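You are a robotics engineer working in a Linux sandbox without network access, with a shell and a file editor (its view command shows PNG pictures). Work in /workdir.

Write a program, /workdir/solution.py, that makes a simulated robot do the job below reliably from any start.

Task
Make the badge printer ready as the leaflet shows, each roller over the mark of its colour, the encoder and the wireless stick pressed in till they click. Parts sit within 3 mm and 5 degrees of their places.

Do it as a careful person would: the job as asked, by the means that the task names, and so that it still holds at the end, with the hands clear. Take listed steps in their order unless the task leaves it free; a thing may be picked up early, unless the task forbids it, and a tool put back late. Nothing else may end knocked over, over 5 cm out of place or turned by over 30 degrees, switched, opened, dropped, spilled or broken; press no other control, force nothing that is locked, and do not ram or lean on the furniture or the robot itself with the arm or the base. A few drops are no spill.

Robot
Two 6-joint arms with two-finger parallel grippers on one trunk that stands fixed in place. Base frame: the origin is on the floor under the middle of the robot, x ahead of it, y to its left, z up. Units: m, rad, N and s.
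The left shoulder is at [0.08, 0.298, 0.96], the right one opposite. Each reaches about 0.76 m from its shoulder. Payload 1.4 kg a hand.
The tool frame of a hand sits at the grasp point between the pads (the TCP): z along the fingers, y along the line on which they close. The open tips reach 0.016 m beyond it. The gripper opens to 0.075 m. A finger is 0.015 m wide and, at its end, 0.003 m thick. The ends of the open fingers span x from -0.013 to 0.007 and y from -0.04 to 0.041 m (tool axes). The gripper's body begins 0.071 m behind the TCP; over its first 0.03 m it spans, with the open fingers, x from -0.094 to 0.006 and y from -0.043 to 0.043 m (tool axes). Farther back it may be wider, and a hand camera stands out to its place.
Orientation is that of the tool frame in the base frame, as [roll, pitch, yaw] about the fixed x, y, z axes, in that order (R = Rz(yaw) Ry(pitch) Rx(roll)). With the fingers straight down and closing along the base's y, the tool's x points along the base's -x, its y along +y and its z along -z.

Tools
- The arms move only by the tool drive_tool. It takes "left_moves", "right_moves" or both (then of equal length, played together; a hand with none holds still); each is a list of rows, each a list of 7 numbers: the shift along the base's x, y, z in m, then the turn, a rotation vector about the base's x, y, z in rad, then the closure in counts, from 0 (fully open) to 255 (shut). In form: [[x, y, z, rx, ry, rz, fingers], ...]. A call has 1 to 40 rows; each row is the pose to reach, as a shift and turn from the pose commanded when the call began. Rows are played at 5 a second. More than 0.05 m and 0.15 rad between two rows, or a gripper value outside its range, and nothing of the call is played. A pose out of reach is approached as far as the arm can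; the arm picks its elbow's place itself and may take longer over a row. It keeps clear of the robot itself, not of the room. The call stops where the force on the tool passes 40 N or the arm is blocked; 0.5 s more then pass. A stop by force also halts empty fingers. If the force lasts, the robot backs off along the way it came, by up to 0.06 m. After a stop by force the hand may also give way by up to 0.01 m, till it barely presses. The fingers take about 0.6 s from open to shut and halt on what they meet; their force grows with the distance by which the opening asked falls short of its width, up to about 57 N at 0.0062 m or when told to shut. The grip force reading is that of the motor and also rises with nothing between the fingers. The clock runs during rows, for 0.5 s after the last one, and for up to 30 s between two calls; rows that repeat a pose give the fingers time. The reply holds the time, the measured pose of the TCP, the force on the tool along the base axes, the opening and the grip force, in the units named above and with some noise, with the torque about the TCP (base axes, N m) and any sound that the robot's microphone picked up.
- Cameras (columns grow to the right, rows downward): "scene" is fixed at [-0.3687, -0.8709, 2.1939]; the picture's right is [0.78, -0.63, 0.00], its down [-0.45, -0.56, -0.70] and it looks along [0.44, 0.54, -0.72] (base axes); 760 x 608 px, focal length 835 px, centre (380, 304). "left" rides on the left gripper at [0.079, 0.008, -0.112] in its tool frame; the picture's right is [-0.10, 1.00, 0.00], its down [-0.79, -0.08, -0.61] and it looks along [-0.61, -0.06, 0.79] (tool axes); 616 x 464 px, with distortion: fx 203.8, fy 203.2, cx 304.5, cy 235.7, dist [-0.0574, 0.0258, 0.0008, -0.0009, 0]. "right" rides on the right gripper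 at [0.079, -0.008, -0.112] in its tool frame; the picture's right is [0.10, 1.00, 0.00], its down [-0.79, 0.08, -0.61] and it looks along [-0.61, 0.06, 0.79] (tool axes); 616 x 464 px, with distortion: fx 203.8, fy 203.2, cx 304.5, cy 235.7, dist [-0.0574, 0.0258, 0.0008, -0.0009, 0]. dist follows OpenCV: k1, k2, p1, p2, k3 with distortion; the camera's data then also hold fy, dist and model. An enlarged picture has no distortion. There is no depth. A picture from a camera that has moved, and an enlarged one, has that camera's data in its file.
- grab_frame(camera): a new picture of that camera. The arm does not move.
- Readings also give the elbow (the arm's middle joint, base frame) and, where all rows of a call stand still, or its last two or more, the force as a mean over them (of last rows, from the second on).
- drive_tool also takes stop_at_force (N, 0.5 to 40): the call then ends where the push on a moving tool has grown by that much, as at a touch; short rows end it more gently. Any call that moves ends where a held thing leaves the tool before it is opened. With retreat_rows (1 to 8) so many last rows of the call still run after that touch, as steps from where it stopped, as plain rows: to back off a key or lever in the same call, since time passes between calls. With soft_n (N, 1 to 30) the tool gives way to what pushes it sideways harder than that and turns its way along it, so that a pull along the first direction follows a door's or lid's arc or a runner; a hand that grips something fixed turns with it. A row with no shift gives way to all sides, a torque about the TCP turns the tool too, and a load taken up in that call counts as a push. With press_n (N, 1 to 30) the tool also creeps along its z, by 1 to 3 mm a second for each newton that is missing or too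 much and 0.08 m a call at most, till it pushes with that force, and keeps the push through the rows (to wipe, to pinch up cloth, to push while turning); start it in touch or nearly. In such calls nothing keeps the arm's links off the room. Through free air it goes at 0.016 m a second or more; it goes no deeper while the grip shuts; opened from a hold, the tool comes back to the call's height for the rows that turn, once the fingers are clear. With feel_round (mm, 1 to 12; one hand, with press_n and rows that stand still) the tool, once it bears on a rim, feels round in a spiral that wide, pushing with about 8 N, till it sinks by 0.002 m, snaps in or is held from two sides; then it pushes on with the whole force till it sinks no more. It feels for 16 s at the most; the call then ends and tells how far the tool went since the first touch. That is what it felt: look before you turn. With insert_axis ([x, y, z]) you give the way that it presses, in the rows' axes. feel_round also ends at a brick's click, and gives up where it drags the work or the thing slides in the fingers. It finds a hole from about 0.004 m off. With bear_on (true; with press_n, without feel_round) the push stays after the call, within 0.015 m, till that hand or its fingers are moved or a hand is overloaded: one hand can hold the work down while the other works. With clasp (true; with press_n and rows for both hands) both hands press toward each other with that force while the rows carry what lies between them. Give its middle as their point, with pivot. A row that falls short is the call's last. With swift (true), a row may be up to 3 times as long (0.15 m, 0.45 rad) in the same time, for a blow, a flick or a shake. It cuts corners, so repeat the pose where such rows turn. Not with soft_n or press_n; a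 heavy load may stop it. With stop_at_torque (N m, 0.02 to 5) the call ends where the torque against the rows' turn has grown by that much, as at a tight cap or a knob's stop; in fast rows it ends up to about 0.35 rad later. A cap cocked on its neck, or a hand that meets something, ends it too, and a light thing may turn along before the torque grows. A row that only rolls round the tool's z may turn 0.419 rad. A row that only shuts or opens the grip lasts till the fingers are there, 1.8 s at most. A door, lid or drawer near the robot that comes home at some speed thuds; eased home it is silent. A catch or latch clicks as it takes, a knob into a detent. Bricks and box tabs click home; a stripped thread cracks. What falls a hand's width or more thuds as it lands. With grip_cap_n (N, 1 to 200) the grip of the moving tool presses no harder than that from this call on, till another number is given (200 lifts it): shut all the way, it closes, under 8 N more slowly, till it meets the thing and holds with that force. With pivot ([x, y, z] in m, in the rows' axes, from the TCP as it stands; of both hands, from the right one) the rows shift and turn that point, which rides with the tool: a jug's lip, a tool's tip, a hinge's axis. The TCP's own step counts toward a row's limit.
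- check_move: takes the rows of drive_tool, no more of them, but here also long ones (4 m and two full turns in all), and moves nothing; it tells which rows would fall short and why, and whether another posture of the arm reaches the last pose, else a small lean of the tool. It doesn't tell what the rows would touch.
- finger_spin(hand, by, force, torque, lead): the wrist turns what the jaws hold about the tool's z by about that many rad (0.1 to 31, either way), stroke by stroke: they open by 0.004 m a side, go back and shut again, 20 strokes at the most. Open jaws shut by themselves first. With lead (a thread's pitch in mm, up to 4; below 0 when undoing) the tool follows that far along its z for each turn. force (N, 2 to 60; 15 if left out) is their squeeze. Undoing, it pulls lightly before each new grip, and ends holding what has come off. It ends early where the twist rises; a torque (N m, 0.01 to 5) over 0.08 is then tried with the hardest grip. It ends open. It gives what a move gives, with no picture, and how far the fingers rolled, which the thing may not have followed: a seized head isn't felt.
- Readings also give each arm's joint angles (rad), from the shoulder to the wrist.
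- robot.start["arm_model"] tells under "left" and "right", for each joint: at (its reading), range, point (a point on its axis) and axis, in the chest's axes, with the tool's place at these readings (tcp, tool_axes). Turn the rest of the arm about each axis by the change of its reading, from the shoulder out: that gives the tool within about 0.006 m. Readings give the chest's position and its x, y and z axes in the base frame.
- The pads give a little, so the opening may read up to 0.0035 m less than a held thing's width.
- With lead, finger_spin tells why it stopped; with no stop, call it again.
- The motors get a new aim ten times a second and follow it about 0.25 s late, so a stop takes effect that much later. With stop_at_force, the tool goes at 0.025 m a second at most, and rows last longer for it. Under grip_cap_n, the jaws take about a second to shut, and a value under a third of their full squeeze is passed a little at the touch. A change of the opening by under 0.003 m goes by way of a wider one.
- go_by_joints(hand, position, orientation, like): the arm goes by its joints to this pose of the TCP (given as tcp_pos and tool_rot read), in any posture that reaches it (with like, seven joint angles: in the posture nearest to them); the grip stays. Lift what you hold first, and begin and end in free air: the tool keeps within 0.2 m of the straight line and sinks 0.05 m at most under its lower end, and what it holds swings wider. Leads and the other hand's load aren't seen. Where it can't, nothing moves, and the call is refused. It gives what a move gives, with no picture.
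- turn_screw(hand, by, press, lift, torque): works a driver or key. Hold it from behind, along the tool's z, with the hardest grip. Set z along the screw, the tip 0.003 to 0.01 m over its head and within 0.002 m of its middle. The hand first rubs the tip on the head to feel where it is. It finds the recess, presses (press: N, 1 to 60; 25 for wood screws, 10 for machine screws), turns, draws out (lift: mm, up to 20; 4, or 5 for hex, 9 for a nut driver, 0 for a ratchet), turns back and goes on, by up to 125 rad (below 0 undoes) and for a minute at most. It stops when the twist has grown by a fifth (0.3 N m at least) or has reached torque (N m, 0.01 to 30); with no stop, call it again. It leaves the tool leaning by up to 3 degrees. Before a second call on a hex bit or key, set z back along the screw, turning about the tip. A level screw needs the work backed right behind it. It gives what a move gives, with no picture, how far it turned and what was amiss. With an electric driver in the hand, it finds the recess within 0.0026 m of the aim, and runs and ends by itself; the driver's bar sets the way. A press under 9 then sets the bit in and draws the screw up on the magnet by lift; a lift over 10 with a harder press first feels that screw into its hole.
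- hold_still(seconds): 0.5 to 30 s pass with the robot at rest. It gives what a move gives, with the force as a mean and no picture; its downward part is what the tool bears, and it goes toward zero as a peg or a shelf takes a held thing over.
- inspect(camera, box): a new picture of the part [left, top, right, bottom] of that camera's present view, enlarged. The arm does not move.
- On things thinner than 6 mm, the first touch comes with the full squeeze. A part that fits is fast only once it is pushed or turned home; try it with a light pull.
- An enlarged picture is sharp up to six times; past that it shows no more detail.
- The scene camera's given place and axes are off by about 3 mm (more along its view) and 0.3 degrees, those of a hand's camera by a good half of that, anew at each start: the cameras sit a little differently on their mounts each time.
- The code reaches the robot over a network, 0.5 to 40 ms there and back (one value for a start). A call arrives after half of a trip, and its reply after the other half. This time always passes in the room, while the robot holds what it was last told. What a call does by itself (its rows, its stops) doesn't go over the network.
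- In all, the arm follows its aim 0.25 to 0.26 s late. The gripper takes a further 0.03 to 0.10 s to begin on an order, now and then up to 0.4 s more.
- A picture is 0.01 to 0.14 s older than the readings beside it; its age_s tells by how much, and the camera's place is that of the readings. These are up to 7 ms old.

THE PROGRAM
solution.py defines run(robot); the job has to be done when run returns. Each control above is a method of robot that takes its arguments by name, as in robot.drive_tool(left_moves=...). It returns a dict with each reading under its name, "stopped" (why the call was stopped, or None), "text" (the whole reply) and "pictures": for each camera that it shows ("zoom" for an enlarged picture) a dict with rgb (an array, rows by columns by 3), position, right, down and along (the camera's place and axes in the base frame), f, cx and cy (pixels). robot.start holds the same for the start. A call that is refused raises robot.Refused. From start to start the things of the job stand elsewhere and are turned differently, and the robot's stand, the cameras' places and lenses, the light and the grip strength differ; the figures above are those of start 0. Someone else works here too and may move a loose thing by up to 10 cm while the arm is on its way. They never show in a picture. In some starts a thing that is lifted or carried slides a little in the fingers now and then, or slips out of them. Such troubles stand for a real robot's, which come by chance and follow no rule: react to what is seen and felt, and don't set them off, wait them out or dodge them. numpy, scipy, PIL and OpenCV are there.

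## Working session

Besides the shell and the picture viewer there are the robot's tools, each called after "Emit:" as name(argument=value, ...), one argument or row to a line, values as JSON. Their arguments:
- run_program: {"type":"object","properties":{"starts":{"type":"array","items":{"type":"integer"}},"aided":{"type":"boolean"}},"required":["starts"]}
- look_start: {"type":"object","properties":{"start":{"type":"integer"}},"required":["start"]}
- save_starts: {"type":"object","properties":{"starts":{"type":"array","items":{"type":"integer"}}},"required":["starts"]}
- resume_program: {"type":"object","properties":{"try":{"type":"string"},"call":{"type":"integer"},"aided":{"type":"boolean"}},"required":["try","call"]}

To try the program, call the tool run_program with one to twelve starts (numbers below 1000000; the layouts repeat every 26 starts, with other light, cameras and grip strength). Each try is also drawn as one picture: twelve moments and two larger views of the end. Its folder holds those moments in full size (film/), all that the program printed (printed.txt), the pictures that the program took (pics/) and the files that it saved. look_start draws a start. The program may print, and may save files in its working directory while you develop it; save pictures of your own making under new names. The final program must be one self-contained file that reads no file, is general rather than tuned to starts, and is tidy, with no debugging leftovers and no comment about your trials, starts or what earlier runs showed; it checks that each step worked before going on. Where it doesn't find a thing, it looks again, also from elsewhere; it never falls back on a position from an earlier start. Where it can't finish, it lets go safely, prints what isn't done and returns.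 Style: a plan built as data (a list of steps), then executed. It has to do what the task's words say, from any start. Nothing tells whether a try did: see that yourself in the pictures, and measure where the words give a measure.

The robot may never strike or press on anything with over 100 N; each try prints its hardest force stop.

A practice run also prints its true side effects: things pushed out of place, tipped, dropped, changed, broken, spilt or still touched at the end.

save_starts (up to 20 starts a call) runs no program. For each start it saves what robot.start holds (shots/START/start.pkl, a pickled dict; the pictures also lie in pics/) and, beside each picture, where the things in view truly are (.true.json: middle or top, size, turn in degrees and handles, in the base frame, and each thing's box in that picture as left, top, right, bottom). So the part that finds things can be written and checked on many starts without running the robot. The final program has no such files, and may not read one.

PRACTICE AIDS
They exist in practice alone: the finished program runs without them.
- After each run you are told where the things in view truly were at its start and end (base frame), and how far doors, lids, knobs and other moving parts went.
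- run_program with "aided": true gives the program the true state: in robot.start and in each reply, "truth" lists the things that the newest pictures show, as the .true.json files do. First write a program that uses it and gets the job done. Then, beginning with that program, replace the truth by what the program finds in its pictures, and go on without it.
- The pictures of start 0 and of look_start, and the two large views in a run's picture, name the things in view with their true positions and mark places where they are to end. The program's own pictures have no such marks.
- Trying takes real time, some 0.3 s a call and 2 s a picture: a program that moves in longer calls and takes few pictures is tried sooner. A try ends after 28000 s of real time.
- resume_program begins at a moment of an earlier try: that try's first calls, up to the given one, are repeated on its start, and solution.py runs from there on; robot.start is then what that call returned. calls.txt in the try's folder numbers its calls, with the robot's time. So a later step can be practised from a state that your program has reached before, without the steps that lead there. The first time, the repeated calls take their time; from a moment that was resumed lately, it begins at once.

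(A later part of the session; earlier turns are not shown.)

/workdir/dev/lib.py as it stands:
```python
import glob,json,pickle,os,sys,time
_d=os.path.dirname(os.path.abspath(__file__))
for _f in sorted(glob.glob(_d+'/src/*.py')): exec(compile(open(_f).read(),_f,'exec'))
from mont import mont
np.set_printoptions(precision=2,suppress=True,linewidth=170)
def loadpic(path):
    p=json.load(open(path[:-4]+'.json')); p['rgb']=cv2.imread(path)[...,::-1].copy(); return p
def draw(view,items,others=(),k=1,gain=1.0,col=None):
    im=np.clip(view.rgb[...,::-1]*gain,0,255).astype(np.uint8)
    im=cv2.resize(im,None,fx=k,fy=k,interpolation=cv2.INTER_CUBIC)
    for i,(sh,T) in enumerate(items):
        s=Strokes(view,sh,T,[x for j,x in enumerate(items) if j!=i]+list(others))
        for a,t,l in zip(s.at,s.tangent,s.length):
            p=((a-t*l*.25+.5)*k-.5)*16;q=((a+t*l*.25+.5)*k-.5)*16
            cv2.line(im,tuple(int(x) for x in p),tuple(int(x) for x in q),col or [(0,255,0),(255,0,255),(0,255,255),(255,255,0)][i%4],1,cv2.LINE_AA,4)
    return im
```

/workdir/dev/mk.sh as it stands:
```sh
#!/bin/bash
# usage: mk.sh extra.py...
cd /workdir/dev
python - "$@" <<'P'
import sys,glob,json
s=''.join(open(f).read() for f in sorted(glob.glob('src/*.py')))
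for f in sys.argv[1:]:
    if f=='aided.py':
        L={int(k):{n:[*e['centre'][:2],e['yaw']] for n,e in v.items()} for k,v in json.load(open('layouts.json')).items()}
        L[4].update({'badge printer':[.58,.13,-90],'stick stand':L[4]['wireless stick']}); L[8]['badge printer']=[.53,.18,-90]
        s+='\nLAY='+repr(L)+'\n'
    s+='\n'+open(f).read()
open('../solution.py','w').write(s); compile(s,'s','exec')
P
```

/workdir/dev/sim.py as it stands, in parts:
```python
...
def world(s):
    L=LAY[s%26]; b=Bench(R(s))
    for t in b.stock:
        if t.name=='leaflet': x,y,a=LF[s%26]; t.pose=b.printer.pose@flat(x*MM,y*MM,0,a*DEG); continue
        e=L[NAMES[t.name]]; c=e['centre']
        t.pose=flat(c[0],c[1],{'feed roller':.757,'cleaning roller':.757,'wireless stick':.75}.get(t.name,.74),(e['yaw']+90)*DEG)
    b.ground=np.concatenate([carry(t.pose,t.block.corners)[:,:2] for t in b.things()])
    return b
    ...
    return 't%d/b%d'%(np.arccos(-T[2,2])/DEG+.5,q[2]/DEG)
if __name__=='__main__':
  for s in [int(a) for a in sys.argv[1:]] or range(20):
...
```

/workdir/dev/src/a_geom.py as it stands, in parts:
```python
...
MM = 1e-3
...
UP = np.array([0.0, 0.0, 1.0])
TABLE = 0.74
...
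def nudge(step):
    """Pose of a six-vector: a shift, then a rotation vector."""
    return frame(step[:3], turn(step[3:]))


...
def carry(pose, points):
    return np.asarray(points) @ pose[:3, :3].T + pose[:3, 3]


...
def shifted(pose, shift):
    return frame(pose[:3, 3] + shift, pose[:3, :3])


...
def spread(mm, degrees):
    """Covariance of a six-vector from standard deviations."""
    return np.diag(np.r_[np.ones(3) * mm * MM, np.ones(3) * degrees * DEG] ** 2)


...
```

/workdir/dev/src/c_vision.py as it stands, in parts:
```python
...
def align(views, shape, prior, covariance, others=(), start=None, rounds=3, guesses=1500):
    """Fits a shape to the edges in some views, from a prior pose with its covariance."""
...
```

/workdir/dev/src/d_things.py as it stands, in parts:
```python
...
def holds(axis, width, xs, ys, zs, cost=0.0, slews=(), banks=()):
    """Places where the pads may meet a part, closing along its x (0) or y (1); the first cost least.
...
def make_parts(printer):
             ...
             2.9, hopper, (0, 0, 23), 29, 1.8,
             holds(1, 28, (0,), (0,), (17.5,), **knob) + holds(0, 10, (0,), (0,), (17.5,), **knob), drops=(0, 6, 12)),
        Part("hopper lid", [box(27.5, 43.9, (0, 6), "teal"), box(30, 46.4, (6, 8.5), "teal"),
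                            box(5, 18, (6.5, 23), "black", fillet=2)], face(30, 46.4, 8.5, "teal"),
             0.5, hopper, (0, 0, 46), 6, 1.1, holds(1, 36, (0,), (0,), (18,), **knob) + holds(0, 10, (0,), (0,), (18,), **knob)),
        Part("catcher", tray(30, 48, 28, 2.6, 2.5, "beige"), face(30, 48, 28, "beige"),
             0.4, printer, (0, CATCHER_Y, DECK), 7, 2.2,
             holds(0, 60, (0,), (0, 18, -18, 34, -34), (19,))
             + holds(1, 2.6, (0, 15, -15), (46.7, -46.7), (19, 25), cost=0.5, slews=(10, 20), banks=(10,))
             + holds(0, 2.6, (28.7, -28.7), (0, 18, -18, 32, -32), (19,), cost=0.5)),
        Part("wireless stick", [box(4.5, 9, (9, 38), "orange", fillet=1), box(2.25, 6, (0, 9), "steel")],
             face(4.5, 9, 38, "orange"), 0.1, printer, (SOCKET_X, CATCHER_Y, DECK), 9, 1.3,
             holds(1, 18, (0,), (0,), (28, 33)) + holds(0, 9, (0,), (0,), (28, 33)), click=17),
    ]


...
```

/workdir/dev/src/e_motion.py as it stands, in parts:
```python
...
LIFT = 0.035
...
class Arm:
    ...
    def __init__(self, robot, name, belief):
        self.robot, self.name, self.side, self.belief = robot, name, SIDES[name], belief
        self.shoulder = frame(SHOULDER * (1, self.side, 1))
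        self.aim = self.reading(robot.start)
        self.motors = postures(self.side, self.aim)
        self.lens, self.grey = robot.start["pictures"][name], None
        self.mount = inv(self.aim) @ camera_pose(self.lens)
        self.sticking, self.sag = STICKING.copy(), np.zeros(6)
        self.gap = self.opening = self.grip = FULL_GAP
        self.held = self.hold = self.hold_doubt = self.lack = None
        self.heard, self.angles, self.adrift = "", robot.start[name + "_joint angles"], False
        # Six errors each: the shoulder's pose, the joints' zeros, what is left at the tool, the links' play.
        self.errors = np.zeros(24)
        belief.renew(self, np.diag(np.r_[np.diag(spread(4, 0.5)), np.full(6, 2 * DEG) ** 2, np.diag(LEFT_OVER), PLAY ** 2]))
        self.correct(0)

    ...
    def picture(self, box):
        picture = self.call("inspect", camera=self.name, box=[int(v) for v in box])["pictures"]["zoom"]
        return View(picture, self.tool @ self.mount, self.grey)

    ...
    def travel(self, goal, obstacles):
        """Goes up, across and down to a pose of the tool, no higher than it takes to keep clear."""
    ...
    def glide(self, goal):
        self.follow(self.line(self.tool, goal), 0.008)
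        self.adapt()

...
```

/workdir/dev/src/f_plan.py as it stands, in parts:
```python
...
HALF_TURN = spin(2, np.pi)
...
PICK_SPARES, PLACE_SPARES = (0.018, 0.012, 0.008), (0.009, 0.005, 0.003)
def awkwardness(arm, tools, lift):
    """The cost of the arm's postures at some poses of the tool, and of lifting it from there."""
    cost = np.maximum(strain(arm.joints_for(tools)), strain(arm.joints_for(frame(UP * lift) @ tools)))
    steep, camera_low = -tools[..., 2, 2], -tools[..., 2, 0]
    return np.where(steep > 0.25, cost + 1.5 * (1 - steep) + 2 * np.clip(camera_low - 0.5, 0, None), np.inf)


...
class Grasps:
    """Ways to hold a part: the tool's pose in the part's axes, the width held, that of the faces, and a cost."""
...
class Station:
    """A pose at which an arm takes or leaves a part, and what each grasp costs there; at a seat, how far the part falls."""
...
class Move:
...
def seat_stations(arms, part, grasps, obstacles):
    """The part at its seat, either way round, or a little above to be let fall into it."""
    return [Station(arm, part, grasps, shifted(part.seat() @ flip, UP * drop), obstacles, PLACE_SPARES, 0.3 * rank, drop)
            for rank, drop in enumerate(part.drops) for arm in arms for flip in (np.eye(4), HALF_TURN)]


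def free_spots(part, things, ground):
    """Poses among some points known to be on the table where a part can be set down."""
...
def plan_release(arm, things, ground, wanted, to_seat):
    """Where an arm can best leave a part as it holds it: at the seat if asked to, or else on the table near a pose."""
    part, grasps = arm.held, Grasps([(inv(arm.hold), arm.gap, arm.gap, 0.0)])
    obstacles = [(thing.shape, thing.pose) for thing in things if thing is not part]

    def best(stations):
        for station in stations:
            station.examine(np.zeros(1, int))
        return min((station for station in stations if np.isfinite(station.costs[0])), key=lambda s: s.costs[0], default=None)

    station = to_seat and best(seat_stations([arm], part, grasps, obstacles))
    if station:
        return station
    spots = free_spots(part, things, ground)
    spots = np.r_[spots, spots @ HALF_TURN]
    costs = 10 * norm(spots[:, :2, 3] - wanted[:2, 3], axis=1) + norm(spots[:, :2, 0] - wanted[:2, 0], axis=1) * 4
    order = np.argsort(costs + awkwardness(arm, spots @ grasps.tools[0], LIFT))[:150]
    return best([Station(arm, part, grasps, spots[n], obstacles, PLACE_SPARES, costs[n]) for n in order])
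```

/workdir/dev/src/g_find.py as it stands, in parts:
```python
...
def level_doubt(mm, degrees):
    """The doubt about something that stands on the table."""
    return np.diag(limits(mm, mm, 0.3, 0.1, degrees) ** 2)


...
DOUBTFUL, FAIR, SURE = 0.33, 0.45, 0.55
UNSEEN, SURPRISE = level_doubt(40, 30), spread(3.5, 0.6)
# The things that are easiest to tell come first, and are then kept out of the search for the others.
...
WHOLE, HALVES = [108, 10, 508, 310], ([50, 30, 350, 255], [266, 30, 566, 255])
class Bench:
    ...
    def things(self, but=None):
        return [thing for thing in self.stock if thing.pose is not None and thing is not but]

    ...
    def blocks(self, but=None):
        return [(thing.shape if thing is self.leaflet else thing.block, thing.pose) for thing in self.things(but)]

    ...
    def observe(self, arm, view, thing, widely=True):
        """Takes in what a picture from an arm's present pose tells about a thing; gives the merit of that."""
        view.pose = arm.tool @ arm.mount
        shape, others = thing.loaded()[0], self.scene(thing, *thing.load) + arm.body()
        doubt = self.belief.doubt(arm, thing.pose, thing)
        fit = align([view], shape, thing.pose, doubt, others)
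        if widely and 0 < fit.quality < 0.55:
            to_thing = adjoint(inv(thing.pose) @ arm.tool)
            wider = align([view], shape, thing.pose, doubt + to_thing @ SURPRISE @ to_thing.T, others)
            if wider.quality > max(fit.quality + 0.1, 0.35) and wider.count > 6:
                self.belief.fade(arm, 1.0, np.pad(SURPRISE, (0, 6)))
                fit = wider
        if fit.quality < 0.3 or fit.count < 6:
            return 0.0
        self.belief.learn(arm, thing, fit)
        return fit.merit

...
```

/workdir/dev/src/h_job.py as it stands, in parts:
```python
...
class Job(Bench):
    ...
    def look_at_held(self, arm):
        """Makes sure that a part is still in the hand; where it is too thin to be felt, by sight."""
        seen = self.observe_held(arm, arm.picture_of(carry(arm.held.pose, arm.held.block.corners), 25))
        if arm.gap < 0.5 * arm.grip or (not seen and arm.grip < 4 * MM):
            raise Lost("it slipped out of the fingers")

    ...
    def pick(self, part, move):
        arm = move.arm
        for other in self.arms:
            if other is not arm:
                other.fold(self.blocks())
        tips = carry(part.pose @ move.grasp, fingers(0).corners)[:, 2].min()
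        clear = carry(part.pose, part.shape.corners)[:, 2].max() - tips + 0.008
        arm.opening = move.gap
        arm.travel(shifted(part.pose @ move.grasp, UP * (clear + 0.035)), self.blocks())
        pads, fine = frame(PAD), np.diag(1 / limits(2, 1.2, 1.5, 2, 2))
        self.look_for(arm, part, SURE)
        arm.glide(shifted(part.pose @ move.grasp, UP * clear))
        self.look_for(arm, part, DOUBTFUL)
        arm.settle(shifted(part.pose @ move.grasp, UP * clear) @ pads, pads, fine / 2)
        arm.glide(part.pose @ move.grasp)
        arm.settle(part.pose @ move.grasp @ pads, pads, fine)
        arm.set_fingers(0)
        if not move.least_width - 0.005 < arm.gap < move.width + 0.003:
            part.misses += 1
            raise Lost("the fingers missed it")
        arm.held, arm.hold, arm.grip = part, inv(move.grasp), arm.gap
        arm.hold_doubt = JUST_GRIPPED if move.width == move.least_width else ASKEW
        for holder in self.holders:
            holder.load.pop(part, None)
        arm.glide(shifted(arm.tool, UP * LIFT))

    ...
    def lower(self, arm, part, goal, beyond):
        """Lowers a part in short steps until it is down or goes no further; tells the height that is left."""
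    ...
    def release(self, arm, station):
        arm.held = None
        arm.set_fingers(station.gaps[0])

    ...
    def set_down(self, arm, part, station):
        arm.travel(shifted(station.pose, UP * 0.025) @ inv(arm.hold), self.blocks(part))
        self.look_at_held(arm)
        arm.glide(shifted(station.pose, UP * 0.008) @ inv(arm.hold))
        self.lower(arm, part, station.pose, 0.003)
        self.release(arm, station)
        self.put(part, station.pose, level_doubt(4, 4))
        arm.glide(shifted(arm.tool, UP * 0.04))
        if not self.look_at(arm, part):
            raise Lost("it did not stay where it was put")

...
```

```bash
cd /workdir/runs; for r in 017_start14 017_start4 017_start12 017_start1; do echo == $r; grep -E "^(PLAN|RELEASE|DONE|SAY)" $r/log.txt | cut -c1-170 | tail -22; done
```

```text
== 017_start14
PLAN feed roller left cost0.7 w22 gap 39 tilt10 q[-13  25 113  33  -5 -38] -> tilt10 q[-10  53  49  67  -1 -11] to [532.2 208.3 809.9] c20 0.0s
SAY feed roller: it is not where it was
PLAN feed roller left cost0.7 w22 gap 39 tilt10 q[-12  24 114  32  -5 -38] -> tilt10 q[-10  52  50  66  -1 -11] to [530.1 209.0 810.4] c36 0.0s
SAY feed roller: it is not where it was
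SAY Stopped: not found: feed roller. Not done: lay the red feed roller over the red mark; lay the blue cleaning roller over the blue mark; press the encoder in till it cl
== 017_start4
RELEASE cost1.5 gap38 drop0.0 at[589.1 128.3 179.4] wanted [589.1 128.4 179.4]
DONE ribbon cassette True [-1.0 0.0 -0.0 -0.1 0.1 0.3] t335
PLAN hood left cost3.8 w14 gap 32 tilt30 q[21 55 49 50  8 10] -> tilt30 q[ 16  52  53  58 -22 -50] to [556.8 471.1 740.0] c170 0.4s
RELEASE cost0.2 gap22 dropNone at[556.8 471.1 157.5] wanted [556.8 471.1 157.5]
PLAN hood left cost0.9 w56 gap 74 tilt35 q[25 48 62 47 27 40] -> tilt35 q[-19  45  55  49  -9 -18] to [588.3 128.3 798.5] c187 0.0s
RELEASE cost0.4 gap64 drop0.0 at[588.4 128.5 179.5] wanted [588.3 128.3 179.5]
DONE hood True [-0.3 -0.1 -0.4 -0.1 -0.1 0.0] t421
PLAN hopper right cost1.5 w2 gap 19 tilt35 q[16 46 72 52 34 70] -> tilt35 q[29 54 45 49 16 22] to [587.1 -2.5 798.3] c215 0.0s
RELEASE cost0.5 gap10 drop0.0 at[586.9 -2.9 179.5] wanted [587.1 -2.5 179.5]
DONE hopper True [-0.3 -0.4 -0.2 0.3 0.1 -0.2] t469
PLAN card stack right cost5.1 w63 gap 75 skew-17/-5 tilt45 q[ 22  27 123   3  38  41] -> tilt45 q[ 24  53  47  43 -29 -43] to [587.4 -2.3 837.2] c240 16.8s
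RELEASE cost3.3 gap64 drop0.036000000000000004 at[587.3 -2.3 179.3] wanted [587.4 -2.3 179.3]
DONE card stack True [-0.3 1.2 1.2 1.1 -0.4 0.1] t552
PLAN card weight right cost2.1 w28 gap 46 tilt45 q[  8  51  73  65  44 100] -> tilt45 q[36 53 51 36 24 24] to [587.4 -2.3 821.4] c277 0.0s
RELEASE cost0.8 gap36 drop0.0 at[587.4 -2.3 179.5] wanted [587.4 -2.3 179.5]
SAY card weight: it slipped out of the fingers
PLAN card weight right cost2.1 w28 gap 46 tilt45 q[ 8 52 70 66 44 99] -> tilt45 q[35 53 51 36 24 24] to [587.5 -2.1 821.7] c304 0.0s
RELEASE cost0.8 gap36 drop0.0 at[587.4 -2.2 179.5] wanted [587.5 -2.1 179.5]
SAY card weight: it does not go in
RELEASE None wanted [588.7 2.3 178.7]
SAY Stopped: there is no place to put it. Not done: lay the weight on the cards; put the lid on the hopper; stand the catcher in its place; press the wireless stick in ti
RELEASE None wanted [588.8 2.2 178.7]
== 017_start12
PLAN card stack right cost3.1 w57 gap 65 skew0/10 tilt22 q[  4  58  61  77 -15  17] -> tilt22 q[ 11  56  43  68 -17 103] to [580.1 -104.7 831.5] c226 18.9s
RELEASE cost1.0 gap64 drop0.03 at[580.0 -104.8 -0.2] wanted [580.1 -104.7 -0.2]
SAY card stack: it does not go in
RELEASE cost1.5 gap63 dropNone at[557.2 -236.8 0.0] wanted [583.0 -103.3 -1.0]
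PLAN card stack right cost3.2 w59 gap 75 skew-5/5 tilt25 q[ -5  61  56  58 -24  90] -> tilt25 q[ 10  56  42  70 -21 109] to [578.2 -105.9 838.0] c550 17.5s
RELEASE cost1.9 gap64 drop0.036000000000000004 at[578.2 -105.9 -0.8] wanted [578.2 -105.9 -0.8]
DONE card stack True [0.1 -0.7 -0.2 0.4 0.0 0.1] t1014
PLAN card weight right cost4.5 w30 gap 47 skew-29/0 tilt50 q[  6  70  44  17 -10  -8] -> tilt50 q[31 50 58 43 43 51] to [578.4 -105.4 822.1] c577 4.8s
RELEASE cost1.3 gap33 drop0.0 at[578.8 -105.0 -0.7] wanted [578.4 -105.4 -0.8]
DONE card weight True [-1.0 1.4 1.9 0.5 -0.0 0.8] t1067
PLAN hopper lid right cost0.8 w36 gap 54 tilt30 q[ 41  30 104  37  30  77] -> tilt30 q[23 51 43 58 12 22] to [579.1 -105.0 845.2] c600 0.0s
RELEASE cost0.5 gap44 drop0.0 at[579.3 -104.8 179.4] wanted [579.1 -105.0 179.4]
DONE hopper lid True [-0.4 0.2 0.0 -0.3 0.0 -0.3] t1113
PLAN catcher right cost3.7 w60 gap 75 tilt25 q[ -8  61  48  48 -10 -21] -> tilt25 q[ 33  36  93  54  26 102] to [382.2 -136.8 740.0] c626 1.5s
RELEASE cost0.1 gap68 dropNone at[382.2 -136.8 22.5] wanted [382.2 -136.8 22.5]
PLAN catcher left cost0.8 w3 gap 20 tilt25 q[-56  58  51  65 -24 -76] -> tilt25 q[-11  50  55  51  -4  -8] to [582.5 155.7 799.6] c642 0.0s
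RELEASE cost0.1 gap11 drop0.0 at[582.3 155.8 -0.6] wanted [582.5 155.7 -0.6]
DONE catcher True [-0.0 0.0 -0.4 0.0 0.6 0.6] t1205
PLAN wireless stick left cost0.2 w18 gap 36 tilt20 q[-42  57  49  56 -10 -27] -> tilt20 q[-17  45  60  55  -5 -14] to [534.1 156.3 799.8] c670 0.0s
RELEASE cost0.1 gap26 drop0.0 at[534.1 156.4 179.5] wanted [534.1 156.3 179.5]
DONE wireless stick True [0.7 -0.2 -0.6 -0.1 0.5 0.1] t1253
SAY The printer is ready.
== 017_start1
DONE hood True [0.6 0.4 -0.9 -0.2 -0.2 -0.1] t441
PLAN hopper right cost1.9 w2 gap 19 tilt40 q[17 64 44 35 16 23] -> tilt40 q[38 46 62 38 23 34] to [534.0 37.3 800.4] c209 0.0s
RELEASE cost0.6 gap10 drop0.0 at[534.3 37.6 178.7] wanted [534.0 37.3 178.7]
DONE hopper True [-0.2 -0.3 -0.5 0.2 -0.2 -0.4] t485
PLAN card stack left cost3.1 w54 gap 72 tilt35 q[-52  30 112   7 -13 -21] -> tilt35 q[-21  58  34  76  33  64] to [534.6 38.0 833.0] c230 1.9s
RELEASE cost2.8 gap62 drop0.03 at[534.3 37.8 -1.7] wanted [534.6 38.0 -1.7]
DONE card stack True [-0.2 -0.5 1.0 2.0 -0.0 0.7] t550
PLAN card weight left cost0.6 w28 gap 46 tilt30 q[-42  57  56  39  11  19] -> tilt30 q[-31  48  54  53 -15 -27] to [534.1 37.6 823.5] c264 0.0s
RELEASE cost0.2 gap36 drop0.0 at[534.0 37.6 178.3] wanted [534.1 37.6 178.3]
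DONE card weight True [-1.8 0.9 0.4 -0.5 -0.8 0.2] t593
PLAN hopper lid left cost0.6 w36 gap 54 tilt30 q[-61  60  51  48 -19 -40] -> tilt30 q[-30  47  51  57 -14 -28] to [534.0 37.7 846.4] c286 0.0s
RELEASE cost0.2 gap44 drop0.0 at[533.9 37.7 178.4] wanted [534.0 37.7 178.4]
DONE hopper lid True [-0.2 0.3 -0.1 -0.2 0.1 -0.4] t641
PLAN catcher right cost2.7 w60 gap 75 tilt10 q[ 2 57 54 59  3 23] -> tilt10 q[35 37 91 41  2 14] to [371.1 -87.3 740.0] c316 2.2s
RELEASE cost0.0 gap68 dropNone at[371.1 -87.3 112.5] wanted [371.1 -87.3 112.5]
PLAN catcher left cost0.0 w60 gap 75 tilt0 q[-55  59  52  71   1 101] -> tilt0 q[-4 53 47 81  0 85] to [539.2 297.9 800.6] c334 0.0s
RELEASE cost0.0 gap68 drop0.0 at[539.3 298.0 178.8] wanted [539.2 297.9 178.8]
DONE catcher True [0.3 0.1 0.4 0.0 0.1 -0.1] t735
PLAN wireless stick left cost0.0 w9 gap 27 tilt0 q[-33  38  85  58   1  61] -> tilt0 q[  7  41  67  73   0 -84] to [491.2 299.1 800.7] c360 0.0s
RELEASE cost0.0 gap17 drop0.0 at[491.2 299.1 -1.2] wanted [491.2 299.1 -1.2]
DONE wireless stick True [-0.6 -1.5 2.4 0.8 -0.4 0.4] t786
SAY The printer is ready.
```

```bash
cd /workdir/runs; awk '/PLAN card weight/{c++} c>=1' 017_start4/log.txt | cut -c1-175 | sed -n '18,75p'; tail -12 017_start4/log.txt | cut -c1-175
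```

```text
    pic106 card weight q0.49 n49 d[-1.5 0.4 0.5 0.1 2.7 -1.2] sd[4.5 0.9 4.0 1.2 7.0 1.2]
    pic106 card weight q0.48 n48 d[-1.4 0.4 0.5 0.2 2.7 -1.6] sd[7.9 2.1 7.0 5.0 12.0 5.0]
RELEASE cost0.8 gap36 drop0.0 at[587.4 -2.3 179.5] wanted [587.4 -2.3 179.5]
   !! ['heard: thud', 'stopped in row 10 (right hand): the held thing left the tool; the commanded pose is now the measured one']
SAY card weight: it slipped out of the fingers
  l p28 dq[-31.1 18.9 -43.4 4.9 11.7 13.6] miss[-0.4 0.1 0.6 -0.1 -0.2 -0.2] mm[-0.6 -2.9 -4.5] gap0.0 t586 c293 
  r p28 dq[12.6 -19.5 3.5 -18.6 -28.8 -73.2] miss[-0.2 -2.2 1.1 0.2 0.4 1.5] mm[-5.8 -3.8 9.7] gap0.0 t590 c294 
    pic107 printer q0.60 n213 d[-0.5 -1.2 0.6 0.1 -0.2 -0.2] sd[2.2 2.3 1.8 0.3 0.3 0.3]
    pic110 printer q0.74 n218 d[0.7 1.0 0.5 -0.0 -0.0 0.0] sd[2.5 2.4 1.9 0.3 0.3 0.3]
    pic109 catcher q0.75 n63 d[0.3 0.2 -1.6 0.1 -0.1 -0.0] sd[0.8 0.9 1.2 0.2 0.2 0.2]
ROUND [107, 108, 109, 110] prin1.00 leaf0.69 rest0.45 stan0.45 lid0.45 catc0.72
  l p28 dq[3.9 -10.1 13.9 16.0 -4.9 6.5] miss[-0.3 0.4 -0.4 0.0 0.1 0.1] mm[2.5 -1.2 -0.4] gap0.0 t599 c299 
  r p28 dq[4.7 -7.1 13.1 15.4 -7.3 6.2] miss[-0.1 -2.0 -0.1 1.5 0.7 1.5] mm[-6.1 -5.0 11.0] gap0.0 t602 c300 
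    pic111 printer q0.66 n189 d[1.6 0.2 0.6 0.1 -0.2 0.1] sd[1.8 2.3 1.8 0.3 0.2 0.3]
    pic112 printer q0.52 n7 d[0.0 -0.0 -0.0 0.0 0.0 0.0] sd[0.4 0.5 0.5 0.1 0.2 0.1]
    pic112 printer q0.53 n7 d[-0.5 -0.1 -0.3 0.0 0.0 -0.0] sd[5.5 5.2 5.2 0.6 0.6 0.6]
    pic113 printer q0.60 n19 d[-0.2 -0.0 -0.3 0.0 0.0 -0.0] sd[2.1 2.3 1.9 0.2 0.2 0.3]
    pic114 printer q0.69 n179 d[-0.0 0.2 0.3 0.1 0.0 -0.1] sd[1.1 0.6 1.0 0.2 0.2 0.2]
    pic111 roller rest q0.78 n83 d[0.2 0.2 -0.2 0.0 -0.0 0.0] sd[0.6 0.6 0.7 0.2 0.2 0.2]
    pic114 roller rest q0.77 n42 d[0.7 0.1 -0.8 -0.0 -0.0 -0.1] sd[0.5 0.6 0.7 0.2 0.2 0.2]
    pic111 stick stand q0.52 n16 d[0.5 0.4 -0.9 0.1 -0.1 0.1] sd[0.5 0.6 0.6 0.2 0.2 1.2]
    pic111 stick stand q0.76 n24 d[0.7 1.2 -2.0 0.2 0.0 0.1] sd[6.5 4.6 5.8 0.6 0.6 1.3]
    pic114 stick stand q0.62 n19 d[-0.4 -0.0 -0.2 0.0 -0.0 -0.1] sd[0.6 0.5 0.6 0.2 0.2 1.0]
    pic111 hopper lid q0.46 n2 d[-0.0 -0.1 -0.4 -0.0 -0.1 -0.0] sd[1.2 2.8 2.4 0.4 0.5 0.5]
    pic111 hopper lid q0.43 n2 d[0.1 0.4 -0.5 -0.0 -0.1 -0.0] sd[6.2 6.6 7.0 0.7 0.8 0.8]
    pic113 hopper lid q0.47 n16 d[0.0 0.3 -0.2 0.0 -0.0 -0.1] sd[0.5 0.5 0.7 0.2 0.2 0.4]
    pic113 hopper lid q0.54 n18 d[0.5 0.2 -1.7 0.1 0.0 -0.1] sd[4.7 4.7 3.6 0.6 0.6 0.7]
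    pic114 hopper lid q0.50 n19 d[0.0 0.1 -0.2 0.0 -0.0 -0.0] sd[0.4 0.4 0.7 0.2 0.2 0.3]
    pic114 hopper lid q0.56 n21 d[0.5 -0.1 -1.8 0.0 0.0 -0.0] sd[4.7 4.7 3.6 0.6 0.6 0.7]
    pic113 catcher q0.69 n41 d[-0.1 0.3 -0.8 0.1 -0.0 -0.0] sd[0.5 0.7 1.0 0.2 0.2 0.2]
    pic113 hopper lid q0.53 n18 d[0.1 -0.0 -0.1 0.0 0.0 -0.1] sd[0.5 0.5 0.6 0.2 0.2 0.7]
    pic113 hopper lid q0.55 n18 d[0.5 -0.3 -1.4 0.0 0.0 -0.1] sd[4.7 4.7 3.6 0.6 0.6 0.9]
ROUND [111, 112, 113, 114] prin1.00 leaf0.69 rest0.75 stan0.68 weig0.70 lid0.47 catc0.72
FOUND printer [588.1 128.5 -0.5], leaflet [851.0 63.8 2.4], roller rest [381.3 295.0 -10.9], stick stand [472.9 -5.3 17.8], feed roller [588.9 154.4 -0.1], cleaning roller [58
PLAN card weight right cost2.1 w28 gap 46 tilt45 q[ 8 52 70 66 44 99] -> tilt45 q[35 53 51 36 24 24] to [587.5 -2.1 821.7] c304 0.0s
  l p28 dq[27.8 -9.3 28.8 -20.9 -6.8 -19.9] miss[-0.1 -0.2 -0.2 0.4 0.2 -0.0] mm[0.4 -1.5 1.4] gap0.0 t608 c305 
  r p28 dq[-20.7 37.0 -0.7 -14.9 37.4 73.4] miss[-0.2 -0.8 -0.2 1.4 0.7 1.5] mm[-0.9 -3.3 8.1] gap46.3 t612 c306 
    pic115 card weight q0.56 n71 d[-0.2 2.6 0.8 0.2 -0.1 0.1] sd[1.7 1.5 1.2 0.3 0.3 1.1]
    pic116 card weight q0.42 n24 d[-0.1 -0.1 0.0 0.0 0.0 -0.0] sd[0.3 0.2 0.3 0.2 0.2 0.3]
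    pic116 card weight q0.56 n31 d[-2.6 -1.0 -1.9 0.0 0.5 -0.0] sd[3.6 3.6 3.5 0.6 0.6 0.7]
  r p8 dq[0.2 4.7 2.2 -6.9 -0.3 -1.5] miss[-0.1 -1.1 0.9 1.0 0.3 1.4] mm[-4.6 -2.1 5.2] gap46.3 t616 c309 
    pic117 card weight q0.55 n65 d[-0.9 0.6 -0.1 0.3 0.3 -0.2] sd[1.1 0.7 0.8 0.4 0.4 0.5]
  r p5 dq[0.0 0.5 0.0 -1.6 -0.4 -0.6] miss[-0.1 -0.6 0.1 0.6 0.4 0.7] mm[-0.4 -1.8 4.5] gap46.3 t617 c311 
  r p5 dq[0.3 0.6 0.0 -0.7 0.0 -0.7] miss[-0.1 -0.7 0.6 -0.1 0.0 0.6] mm[-0.9 -0.9 2.8] gap46.3 t619 c312 
  r p5 dq[-0.3 0.0 0.0 -0.6 -0.9 -1.0] miss[-0.2 0.0 -0.1 0.8 0.0 0.3] mm[-2.1 -1.5 0.5] gap46.3 t621 c313 
  r p5 dq[0.0 0.0 0.0 -0.7 -0.4 -0.8] miss[-0.1 -0.1 0.2 -0.1 -0.0 -0.0] mm[-0.5 -0.5 0.1] gap46.3 t623 c314 
  r p8 dq[0.5 3.7 -1.6 -0.5 1.1 0.4] miss[-0.1 -0.9 0.8 -0.1 0.5 1.4] mm[-0.4 -2.0 4.0] gap46.3 t625 c315 
  r p5 dq[-0.4 0.0 0.0 -0.8 -1.7 -1.8] miss[-0.1 -0.0 0.3 -0.1 0.1 0.1] mm[-1.3 -1.4 -0.5] gap46.3 t627 c316 
  r p5 dq[0.2 0.0 0.0 -0.4 0.0 -0.5] miss[-0.1 -0.3 0.7 -0.1 0.0 0.5] mm[-2.4 -0.8 -0.1] gap46.3 t629 c317 
  r p5 dq[0.0 0.0 0.0 -0.8 0.0 -0.8] miss[-0.0 -0.1 0.2 0.2 0.1 0.0] mm[-1.9 -0.6 0.2] gap46.3 t630 c318 
  r p5 dq[0.2 0.0 0.0 -0.4 0.3 0.0] miss[0.1 0.1 -0.0 0.4 0.4 0.4] mm[-1.1 -0.8 0.3] gap46.3 t632 c319 
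  fingers 0.0 -> 27.6
  r p8 dq[-0.0 -4.1 -1.3 5.4 0.0 -0.0] miss[-0.2 -0.9 0.5 0.7 0.1 0.5] mm[-2.9 -1.8 4.8] gap27.6 t637 c321 
    pic118 card weight q0.46 n47 d[-0.1 0.4 -0.4 0.8 0.4 -0.1] sd[1.6 0.9 1.5 1.2 2.0 1.2]
    pic118 card weight q0.47 n47 d[-0.1 0.4 -0.5 0.8 0.4 -0.1] sd[4.5 0.9 4.0 1.2 7.0 1.2]
    pic118 card weight q0.51 n50 d[0.4 0.9 0.5 1.6 2.0 -2.3] sd[7.9 2.1 7.0 5.0 12.0 5.0]
RELEASE cost0.8 gap36 drop0.0 at[587.4 -2.2 179.5] wanted [587.5 -2.1 179.5]
  r p28 dq[27.8 4.3 -27.2 -24.7 -21.2 -75.4] miss[0.3 -2.4 4.2 -2.5 0.5 0.7] mm[-5.4 -0.9 2.9] gap27.6 t644 c323 REL[3.8 0.7 56.3 -0.5 1.2 -0.6]
  r p8 dq[-0.0 -1.6 -0.0 1.6 -0.0 -0.0] miss[0.1 -3.5 0.8 -0.7 0.1 0.1] mm[0.9 2.1 31.5] gap27.6 t1427 c734 REL[-2.1 -4.2 52.9 -10.1 10.9 0.1]
SAY card weight: it does not go in
    pic216 card weight q0.43 n46 d[-0.0 0.1 -0.1 -0.1 0.1 0.1] sd[0.4 0.2 0.3 0.3 0.5 0.3]
    pic216 card weight q0.45 n49 d[1.4 0.0 -0.6 -0.1 -1.0 -0.5] sd[5.0 1.0 4.0 1.2 7.0 1.2]
    pic216 card weight q0.45 n49 d[1.3 0.1 -0.1 -0.2 0.1 -0.9] sd[8.7 2.7 7.0 5.0 12.0 5.0]
RELEASE None wanted [588.7 2.3 178.7]
SAY Stopped: there is no place to put it. Not done: lay the weight on the cards; put the lid on the hopper; stand the catcher in its place; press the wireless stick in till it
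    pic217 card weight q0.43 n46 d[0.0 0.0 -0.0 -0.0 -0.0 0.0] sd[0.4 0.2 0.3 0.3 0.5 0.3]
    pic217 card weight q0.45 n49 d[1.3 -0.1 -0.5 -0.0 -1.1 -0.4] sd[5.0 1.0 4.0 1.2 7.0 1.2]
    pic217 card weight q0.46 n50 d[1.4 0.0 -0.0 -0.1 0.1 -1.2] sd[8.7 2.7 7.0 5.0 12.0 5.0]
RELEASE None wanted [588.8 2.2 178.7]
   !! ['heard: thud', 'stopped in row 16 (right hand): the held thing left the tool; the commanded pose is now the measured one']
```

```bash
cd /workdir/dev; cat > top.py <<'E'
from sim import *
def topview(b,extra=(),S=700):
    im=np.full((int(.75*S),int(1.3*S),3),235,np.uint8)
    px=lambda p: (int((0.72-p[1])*S),int((0.95-p[0])*S))
    for a in b.arms:
        for r in (.55,.65,.75): cv2.circle(im,px(a.shoulder[:3,3]),int(r*S),(180,180,180),1)
    for t in b.things():
        h=cv2.convexHull(np.array([px(p) for p in carry(t.pose,t.block.corners)]))
        cv2.polylines(im,[h],True,(0,0,0),1); cv2.putText(im,t.name.split()[-1][:4],px(t.pose[:3,3]),0,.4,(200,0,0))
    for sh,T,col in extra:
        cv2.polylines(im,[cv2.convexHull(np.array([px(p) for p in carry(T,sh.corners)]))],True,col,1)
    return im
if __name__=='__main__':
    ims=[]
    for s in map(int,sys.argv[1:]):
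        im=topview(world(s)); cv2.putText(im,str(s),(5,20),0,.7,(0,0,255),2); ims.append(im)
    cv2.imwrite('ov.png',np.vstack([np.hstack(ims[i:i+2]) for i in range(0,len(ims),2)]))
E
python top.py 7 8 11 15; cat exp8.py; grep -l "left the tool" ../runs/*/log.txt ../runs/*/printed.txt ../runs/*/calls.txt 2>/dev/null
```

```text
def run(robot):
  try:
    job=Job(robot); job.survey(); arm=job.arms[1]; part=job.parts['card stack']; job.arms[0].fold(job.blocks())
    def where(tag):
        before=part.pose
        arm.glide(shifted(arm.tool,UP*.05))
        view=arm.picture(WHOLE); part.merit=0; job.search([(arm,view)],part,.3); job.look_at(arm,part)
        part.pose=part.pose@half_turns(before,part.pose)
        say(tag,'moved',f6([*(part.pose-before)[:2,3]/MM,(heading(part.pose)-heading(before))/DEG]),'merit %.2f'%part.merit,'now',f6([*part.pose[:2,3]/MM,heading(part.pose)/DEG]))
    def touch_pose(point,gap,rolls,azs,height=0.0,shift=(0,0,0)):
        best=[]
        base=np.arctan2(point[1]+.3,point[0]-.06)
        for az,tilt,roll in product(azs,range(0,81,5),rolls):
            R=hand_rotation(base+az*DEG,tilt*DEG)@turn((0,0,roll*DEG))
            tips=fingers(gap).corners; tips=tips[tips[:,2]>.015]@R.T; low=tips[tips[:,2]<tips[:,2].min()+.0005].mean(0)
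            T=frame(point-low,R); c=awkwardness(arm,T,.03)+awkwardness(arm,shifted(T,shift),.03)
            if np.isfinite(c):
                r=arm.room(arm.joints_for(shifted(T,UP*.003))[None],gap*MM,job.scene())[0]
                if r>.6: best.append((c+4*(1-r)**2,az,tilt,roll,T))
        b=min(best,key=lambda b:b[0]); say('  pose',f6(b[:4])); return b[4]
    def pressed(goals,force):
        route=np.concatenate([arm.line(a,b) for a,b in zip([arm.tool]+goals,goals)])
        sag=arm.sag.copy(); arm.sag=sag+arm.bearing(route[0],-UP*force); arm.follow(route,.004); arm.sag=sag
    def approach(point_of,gap,rolls,azs,shift=(0,0,0)):
        arm.opening=gap*MM; T=touch_pose(point_of(),gap,rolls,azs,shift=shift); rel=inv(part.pose)@T
        arm.travel(shifted(T,UP*.04),job.blocks()); job.look_at(arm,part)
        arm.glide(shifted(part.pose@rel,UP*.008)); arm.glide(shifted(part.pose@rel,-UP*.001))
    inward=lambda: unit(np.array([.06,-.3,0])-part.pose[:3,3]*(1,1,0))
    # A: one tip on the top, drawn inward
    for force in (4,9):
        approach(lambda: part.pose[:3,3]+UP*.02,0,range(-105,106,15),(-10,0,10),inward()*.025)
        pressed([shifted(arm.tool,inward()*.025)],force); where('A%d'%force)
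    # B: two tips on the top, turned
    if norm(part.pose[:2,3]-(.06,-.3))<.72:
        approach(lambda: part.pose[:3,3]+UP*.02+inward()*.005,40,(0,),(10,15,20))
        c=carry(arm.tool,[0,0,.016]); G=frame(c+inward()*.005)@spin(2,-25*DEG)@frame(-c)
        pressed([G@arm.tool],7); where('B')
    # D: a push at the side, near a corner
    x=np.sign(inward()@part.pose[:3,0])*.02
    side=lambda: carry(part.pose,[x,-.043-.018,.008])
    approach(side,0,range(-105,106,15),(-10,0,10,20),part.pose[:3,1]*.05)
    arm.glide(shifted(arm.tool,part.pose[:3,1]*.05)); where('D')
    # C: a pinch at a corner
    cs=[(sx,sy) for sx in (1,-1) for sy in (1,-1)]
    sx,sy=max(cs,key=lambda c: (part.pose[:3,:2]@c)@inward()); d=part.pose[:3,:2]@(sx,sy)/2**.5
    az=(np.arctan2(-d[1],-d[0])-np.arctan2(-inward()[1],-inward()[0]))/DEG
    corner=carry(part.pose,[sx*.027,sy*.043,.006])
    best=[]
    for tilt in range(0,61,5):
        R=hand_rotation(np.arctan2(-d[1],-d[0]),tilt*DEG); tips=fingers(0).corners; tips=tips[tips[:,2]>.015]@R.T; low=tips[tips[:,2]<tips[:,2].min()+.0005].mean(0)
        T=frame(corner-d*.014-low,R); c=awkwardness(arm,T,.03)
        if np.isfinite(c) and arm.room(arm.joints_for(T)[None],.075,job.scene())[0]>.4: best.append((c,tilt,T))
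    c,tilt,T=min(best,key=lambda b:b[0]); say('corner az %.0f tilt %d'%(az,tilt)); rel=inv(part.pose)@T
    arm.opening=.075; arm.travel(shifted(T,UP*.04),job.blocks()); job.look_at(arm,part); arm.glide(shifted(part.pose@rel,UP*.02)); arm.glide(part.pose@rel)
    arm.set_fingers(0); say('gap',arm.gap); arm.picture(WHOLE); arm.glide(shifted(arm.tool,UP*.02)); say('gap',arm.gap); arm.picture(WHOLE); arm.glide(shifted(arm.tool,-UP*.02)); arm.set_fingers(.075); where('C')
  except Exception: say(traceback.format_exc()[-600:])
  finally: pickle.dump({k:v for k,v in LOG.items() if k!='job'},open('log.pkl','wb'))
../runs/017_start4/log.txt
```

View /workdir/dev/ov.png

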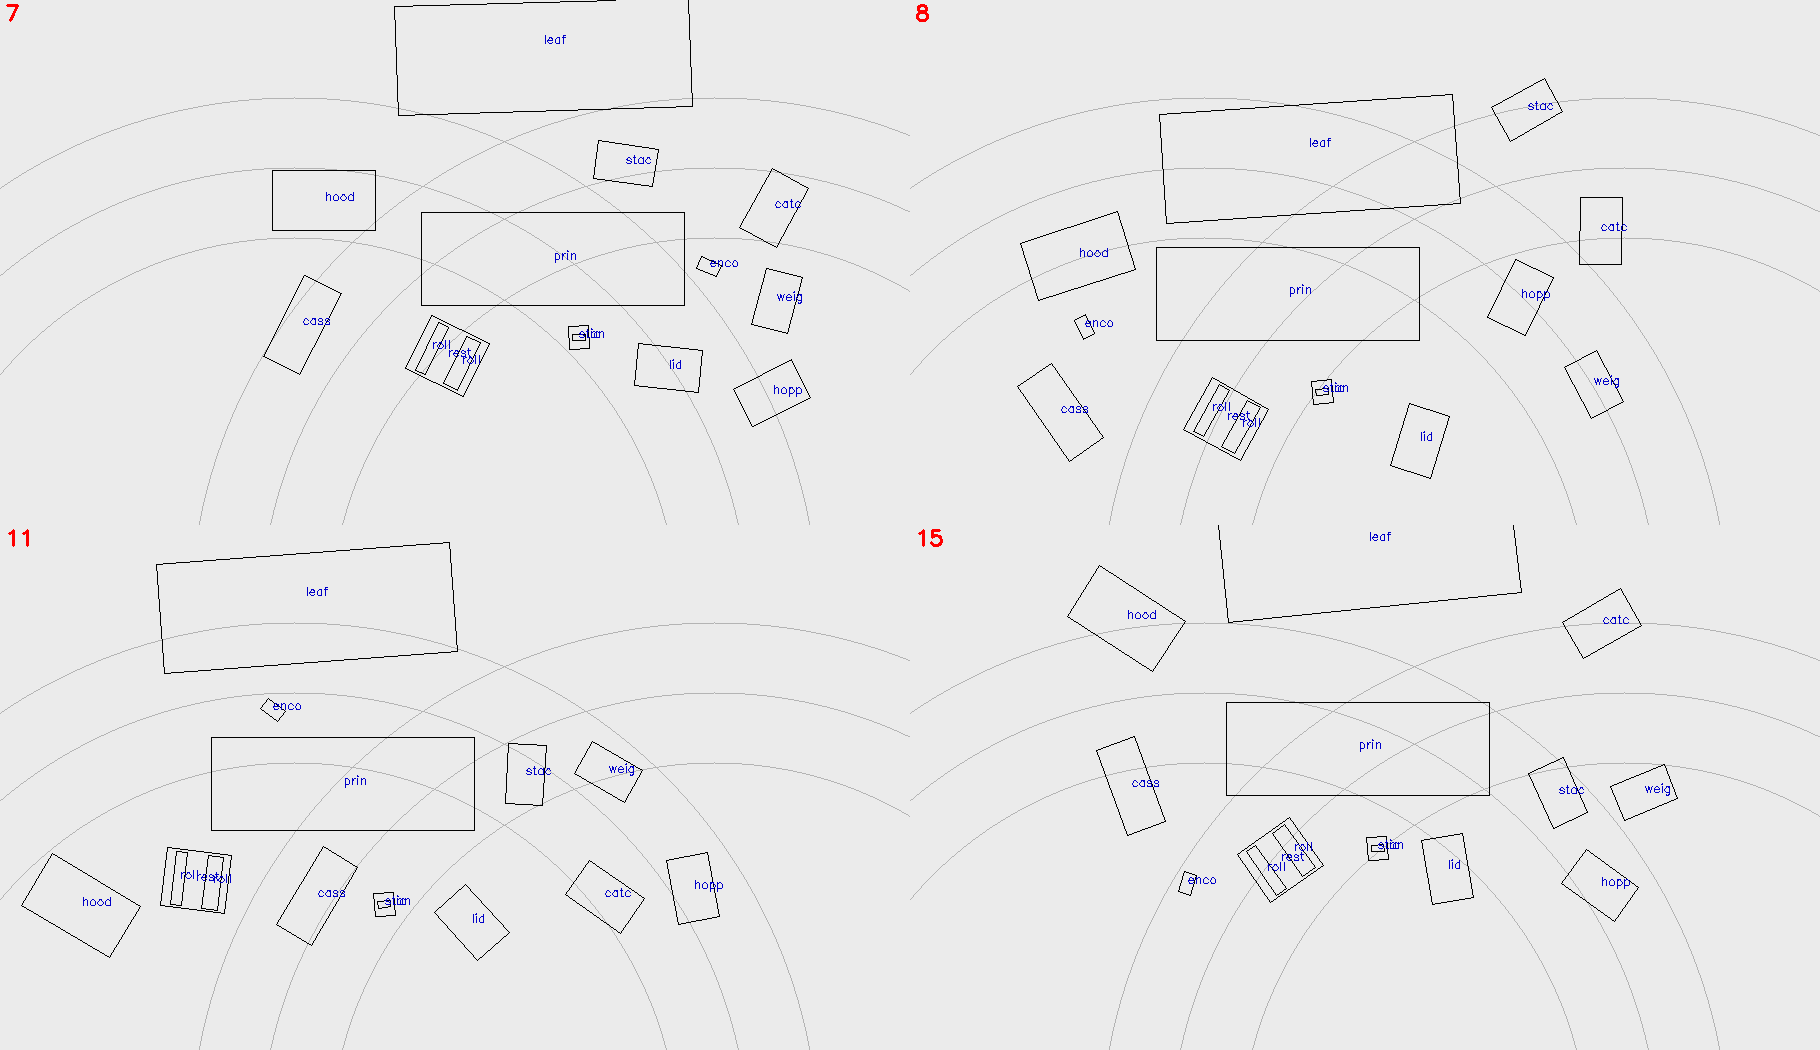

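```bash
cd /workdir/dev; python - <<'E'
import re
def sub(f,a,b):
    s=open('src/'+f).read(); assert s.count(a)==1,(f,a,s.count(a)); open('src/'+f,'w').write(s.replace(a,b))
open('src/c_vision.py','a').write('''

def align_widely(views, shape, prior, covariance, others):
    """Like align, for a doubt so wide that it takes several starts."""
    starts = np.random.default_rng(0).multivariate_normal(np.zeros(6), covariance, 14)
    return max((align(views, shape, prior, covariance, others, prior @ nudge(start), 4) for start in starts),
               key=lambda fit: fit.merit)
''')
sub('g_find.py','''        fit = align([view], shape, thing.pose, doubt, others)
        if widely and 0 < fit.quality < 0.55:''','''        vague = np.diag(doubt)[:3].max() > VAGUE ** 2
        fit = (align_widely if vague else align)([view], shape, thing.pose, doubt, others)
        if vague and fit.merit < FAIR:
            return 0.0
        if widely and 0 < fit.quality < 0.55:''')
sub('g_find.py','UNSEEN, SURPRISE = level_doubt(40, 30), spread(3.5, 0.6)','UNSEEN, SURPRISE, VAGUE = level_doubt(40, 30), spread(3.5, 0.6), 12 * MM')
sub('f_plan.py','''    """Where an arm can best leave a part as it holds it: at the seat if asked to, or else on the table near a pose."""
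    part, grasps = arm.held, Grasps([(inv(arm.hold), arm.gap, arm.gap, 0.0)])
''','''    """Where an arm can best leave a part as it holds it: at the seat if asked to, or else on the table near a pose.

    A part that has swung in the fingers may be set down on its edge, with the hand as it was when it took it."""
    part = arm.held
    present, first = (Grasps([(inv(hold), arm.gap, arm.gap, 0.0)]) for hold in (arm.hold, arm.first_hold))
''')
sub('f_plan.py','''    station = to_seat and best(seat_stations([arm], part, grasps, obstacles))
    if station:
        return station
    spots = free_spots(part, things, ground)
    spots = np.r_[spots, spots @ HALF_TURN]
    costs = 10 * norm(spots[:, :2, 3] - wanted[:2, 3], axis=1) + norm(spots[:, :2, 0] - wanted[:2, 0], axis=1) * 4
    order = np.argsort(costs + awkwardness(arm, spots @ grasps.tools[0], LIFT))[:150]
    return best([Station(arm, part, grasps, spots[n], obstacles, PLACE_SPARES, costs[n]) for n in order])
''','''    def on_table(grasps):
        spots = free_spots(part, things, ground)
        spots = np.r_[spots, spots @ HALF_TURN]
        costs = 10 * norm(spots[:, :2, 3] - wanted[:2, 3], axis=1) + 4 * norm(spots[:, :2, 0] - wanted[:2, 0], axis=1)
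        order = np.argsort(costs + awkwardness(arm, spots @ grasps.tools[0], LIFT))[:200]
        return best([Station(arm, part, grasps, spots[n], obstacles, PLACE_SPARES, costs[n]) for n in order])

    return to_seat and best(seat_stations([arm], part, present, obstacles)) or on_table(present) or on_table(first)
''')
sub('e_motion.py','self.held = self.hold = self.hold_doubt = self.lack = None','self.held = self.hold = self.first_hold = self.hold_doubt = self.lack = None')
sub('h_job.py','''        arm.held, arm.hold, arm.grip = part, inv(move.grasp), arm.gap
''','''        arm.held, arm.grip = part, arm.gap
        arm.hold = arm.first_hold = inv(move.grasp)
''')
sub('h_job.py','''        arm.travel(shifted(station.pose, UP * 0.025) @ inv(arm.hold), self.blocks(part))
        self.look_at_held(arm)
        arm.glide(shifted(station.pose, UP * 0.008) @ inv(arm.hold))
        self.lower(arm, part, station.pose, 0.003)
        self.release(arm, station)
''','''        def resting(height):
            pose = station.pose @ station.grasps.tools[0] @ arm.hold
            return shifted(pose, UP * (TABLE + height - carry(pose, part.shape.corners)[:, 2].min()))

        arm.travel(resting(0.025) @ inv(arm.hold), self.blocks(part))
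        self.observe(arm, arm.picture(WHOLE), self.printer)
        self.look_at_held(arm)
        arm.glide(resting(0.008) @ inv(arm.hold))
        self.lower(arm, part, resting(0), 0.003)
        self.release(arm, station)
''')
sub('d_things.py','''holds(1, 2.6, (0, 15, -15), (46.7, -46.7), (19, 25), cost=0.5, slews=(10, 20), banks=(10,))''','''holds(1, 2.6, (0, 15, -15), (46.7, -46.7), (19, 25), cost=0.5, slews=(10, 20, 30), banks=(10, 20, 30))''')
E
cat t41.py | head -30; time python t16.py 15:catcher
```

```text
from t16 import *
import t16
k=dict(slews=(10,20,30,40),banks=(10,20,30,40))
_u=upto
def upto2(s,name):
    b,p=_u(s,name)
    if name=='encoder': p.holds=holds(1,18,(0,),(0,),(17,19),**k)+holds(0,30,(0,),(0,),(17,19),**k)
    if name=='hood': p.holds=holds(1,56,(0,),(0,),(72,))+holds(0,14,(0,),(0,12,-12,20,-20),(72,),**k)
    return b,p
t16.upto=upto2
show(11,'encoder'); show(15,'hood')
15 catcher at [ 0.81 -0.27] yaw 30 seat [0.63 0.21 0.8 ]
   left place0 n reach 5738 min 0.16 n ok 2171 min 0.16 tilt 27 w46 [-8. 52. 51. 50.  1. 24.]
   left place3 n reach 5738 min 0.46 n ok 2331 min 0.46 tilt 27 w46 [-8. 52. 51. 51.  1. 24.]
   right pick n reach 393 min 1.59 n ok 26 min 1.98 tilt 60 w9 [  6.  79.  33.   8.  -4. -37.]
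   right place0 n reach 200 min 1.64 n ok 0 min inf tilt 69 w14 [39. 70. 42. -1.  6. 35.]  best room -1.49 tilt 75 w40 ball [-14. -33. -19.] at [593. 144. 849.]
   right place3 n reach 200 min 1.94 n ok 0 min inf tilt 69 w14 [39. 70. 42. -0.  6. 35.]  best room -1.49 tilt 75 w40 ball [-14. -33. -19.] at [593. 144. 852.]
real	0m14.929s
user	0m24.748s
sys	0m1.085s
```

```bash
cd /workdir/dev; sed -i 's/slews=(10, 20, 30), banks=(10, 20, 30))/slews=(10, 20), banks=(10,))/' src/d_things.py; grep -n "46.7" src/d_things.py; ./mk.sh devlog.py; timeout 500 python fake.py 1 | tail -8
```

```text
143:             + holds(1, 2.6, (0, 15, -15), (46.7, -46.7), (19, 25), cost=0.5, slews=(10, 20), banks=(10,))
  File "/workdir/solution.py", line 590, in align_widely
    return max((align(views, shape, prior, covariance, others, prior @ nudge(start), 4) for start in starts),
               key=lambda fit: fit.merit)
  File "/workdir/solution.py", line 590, in <genexpr>
    return max((align(views, shape, prior, covariance, others, prior @ nudge(start), 4) for start in starts),
                ~~~~~^^^^^^^^^^^^^^^^^^^^^^^^^^^^^^^^^^^^^^^^^^^^^^^^^^^^^^^^^^^^^^^^^^
TypeError: align() takes from 4 to 5 positional arguments but 7 were given
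```

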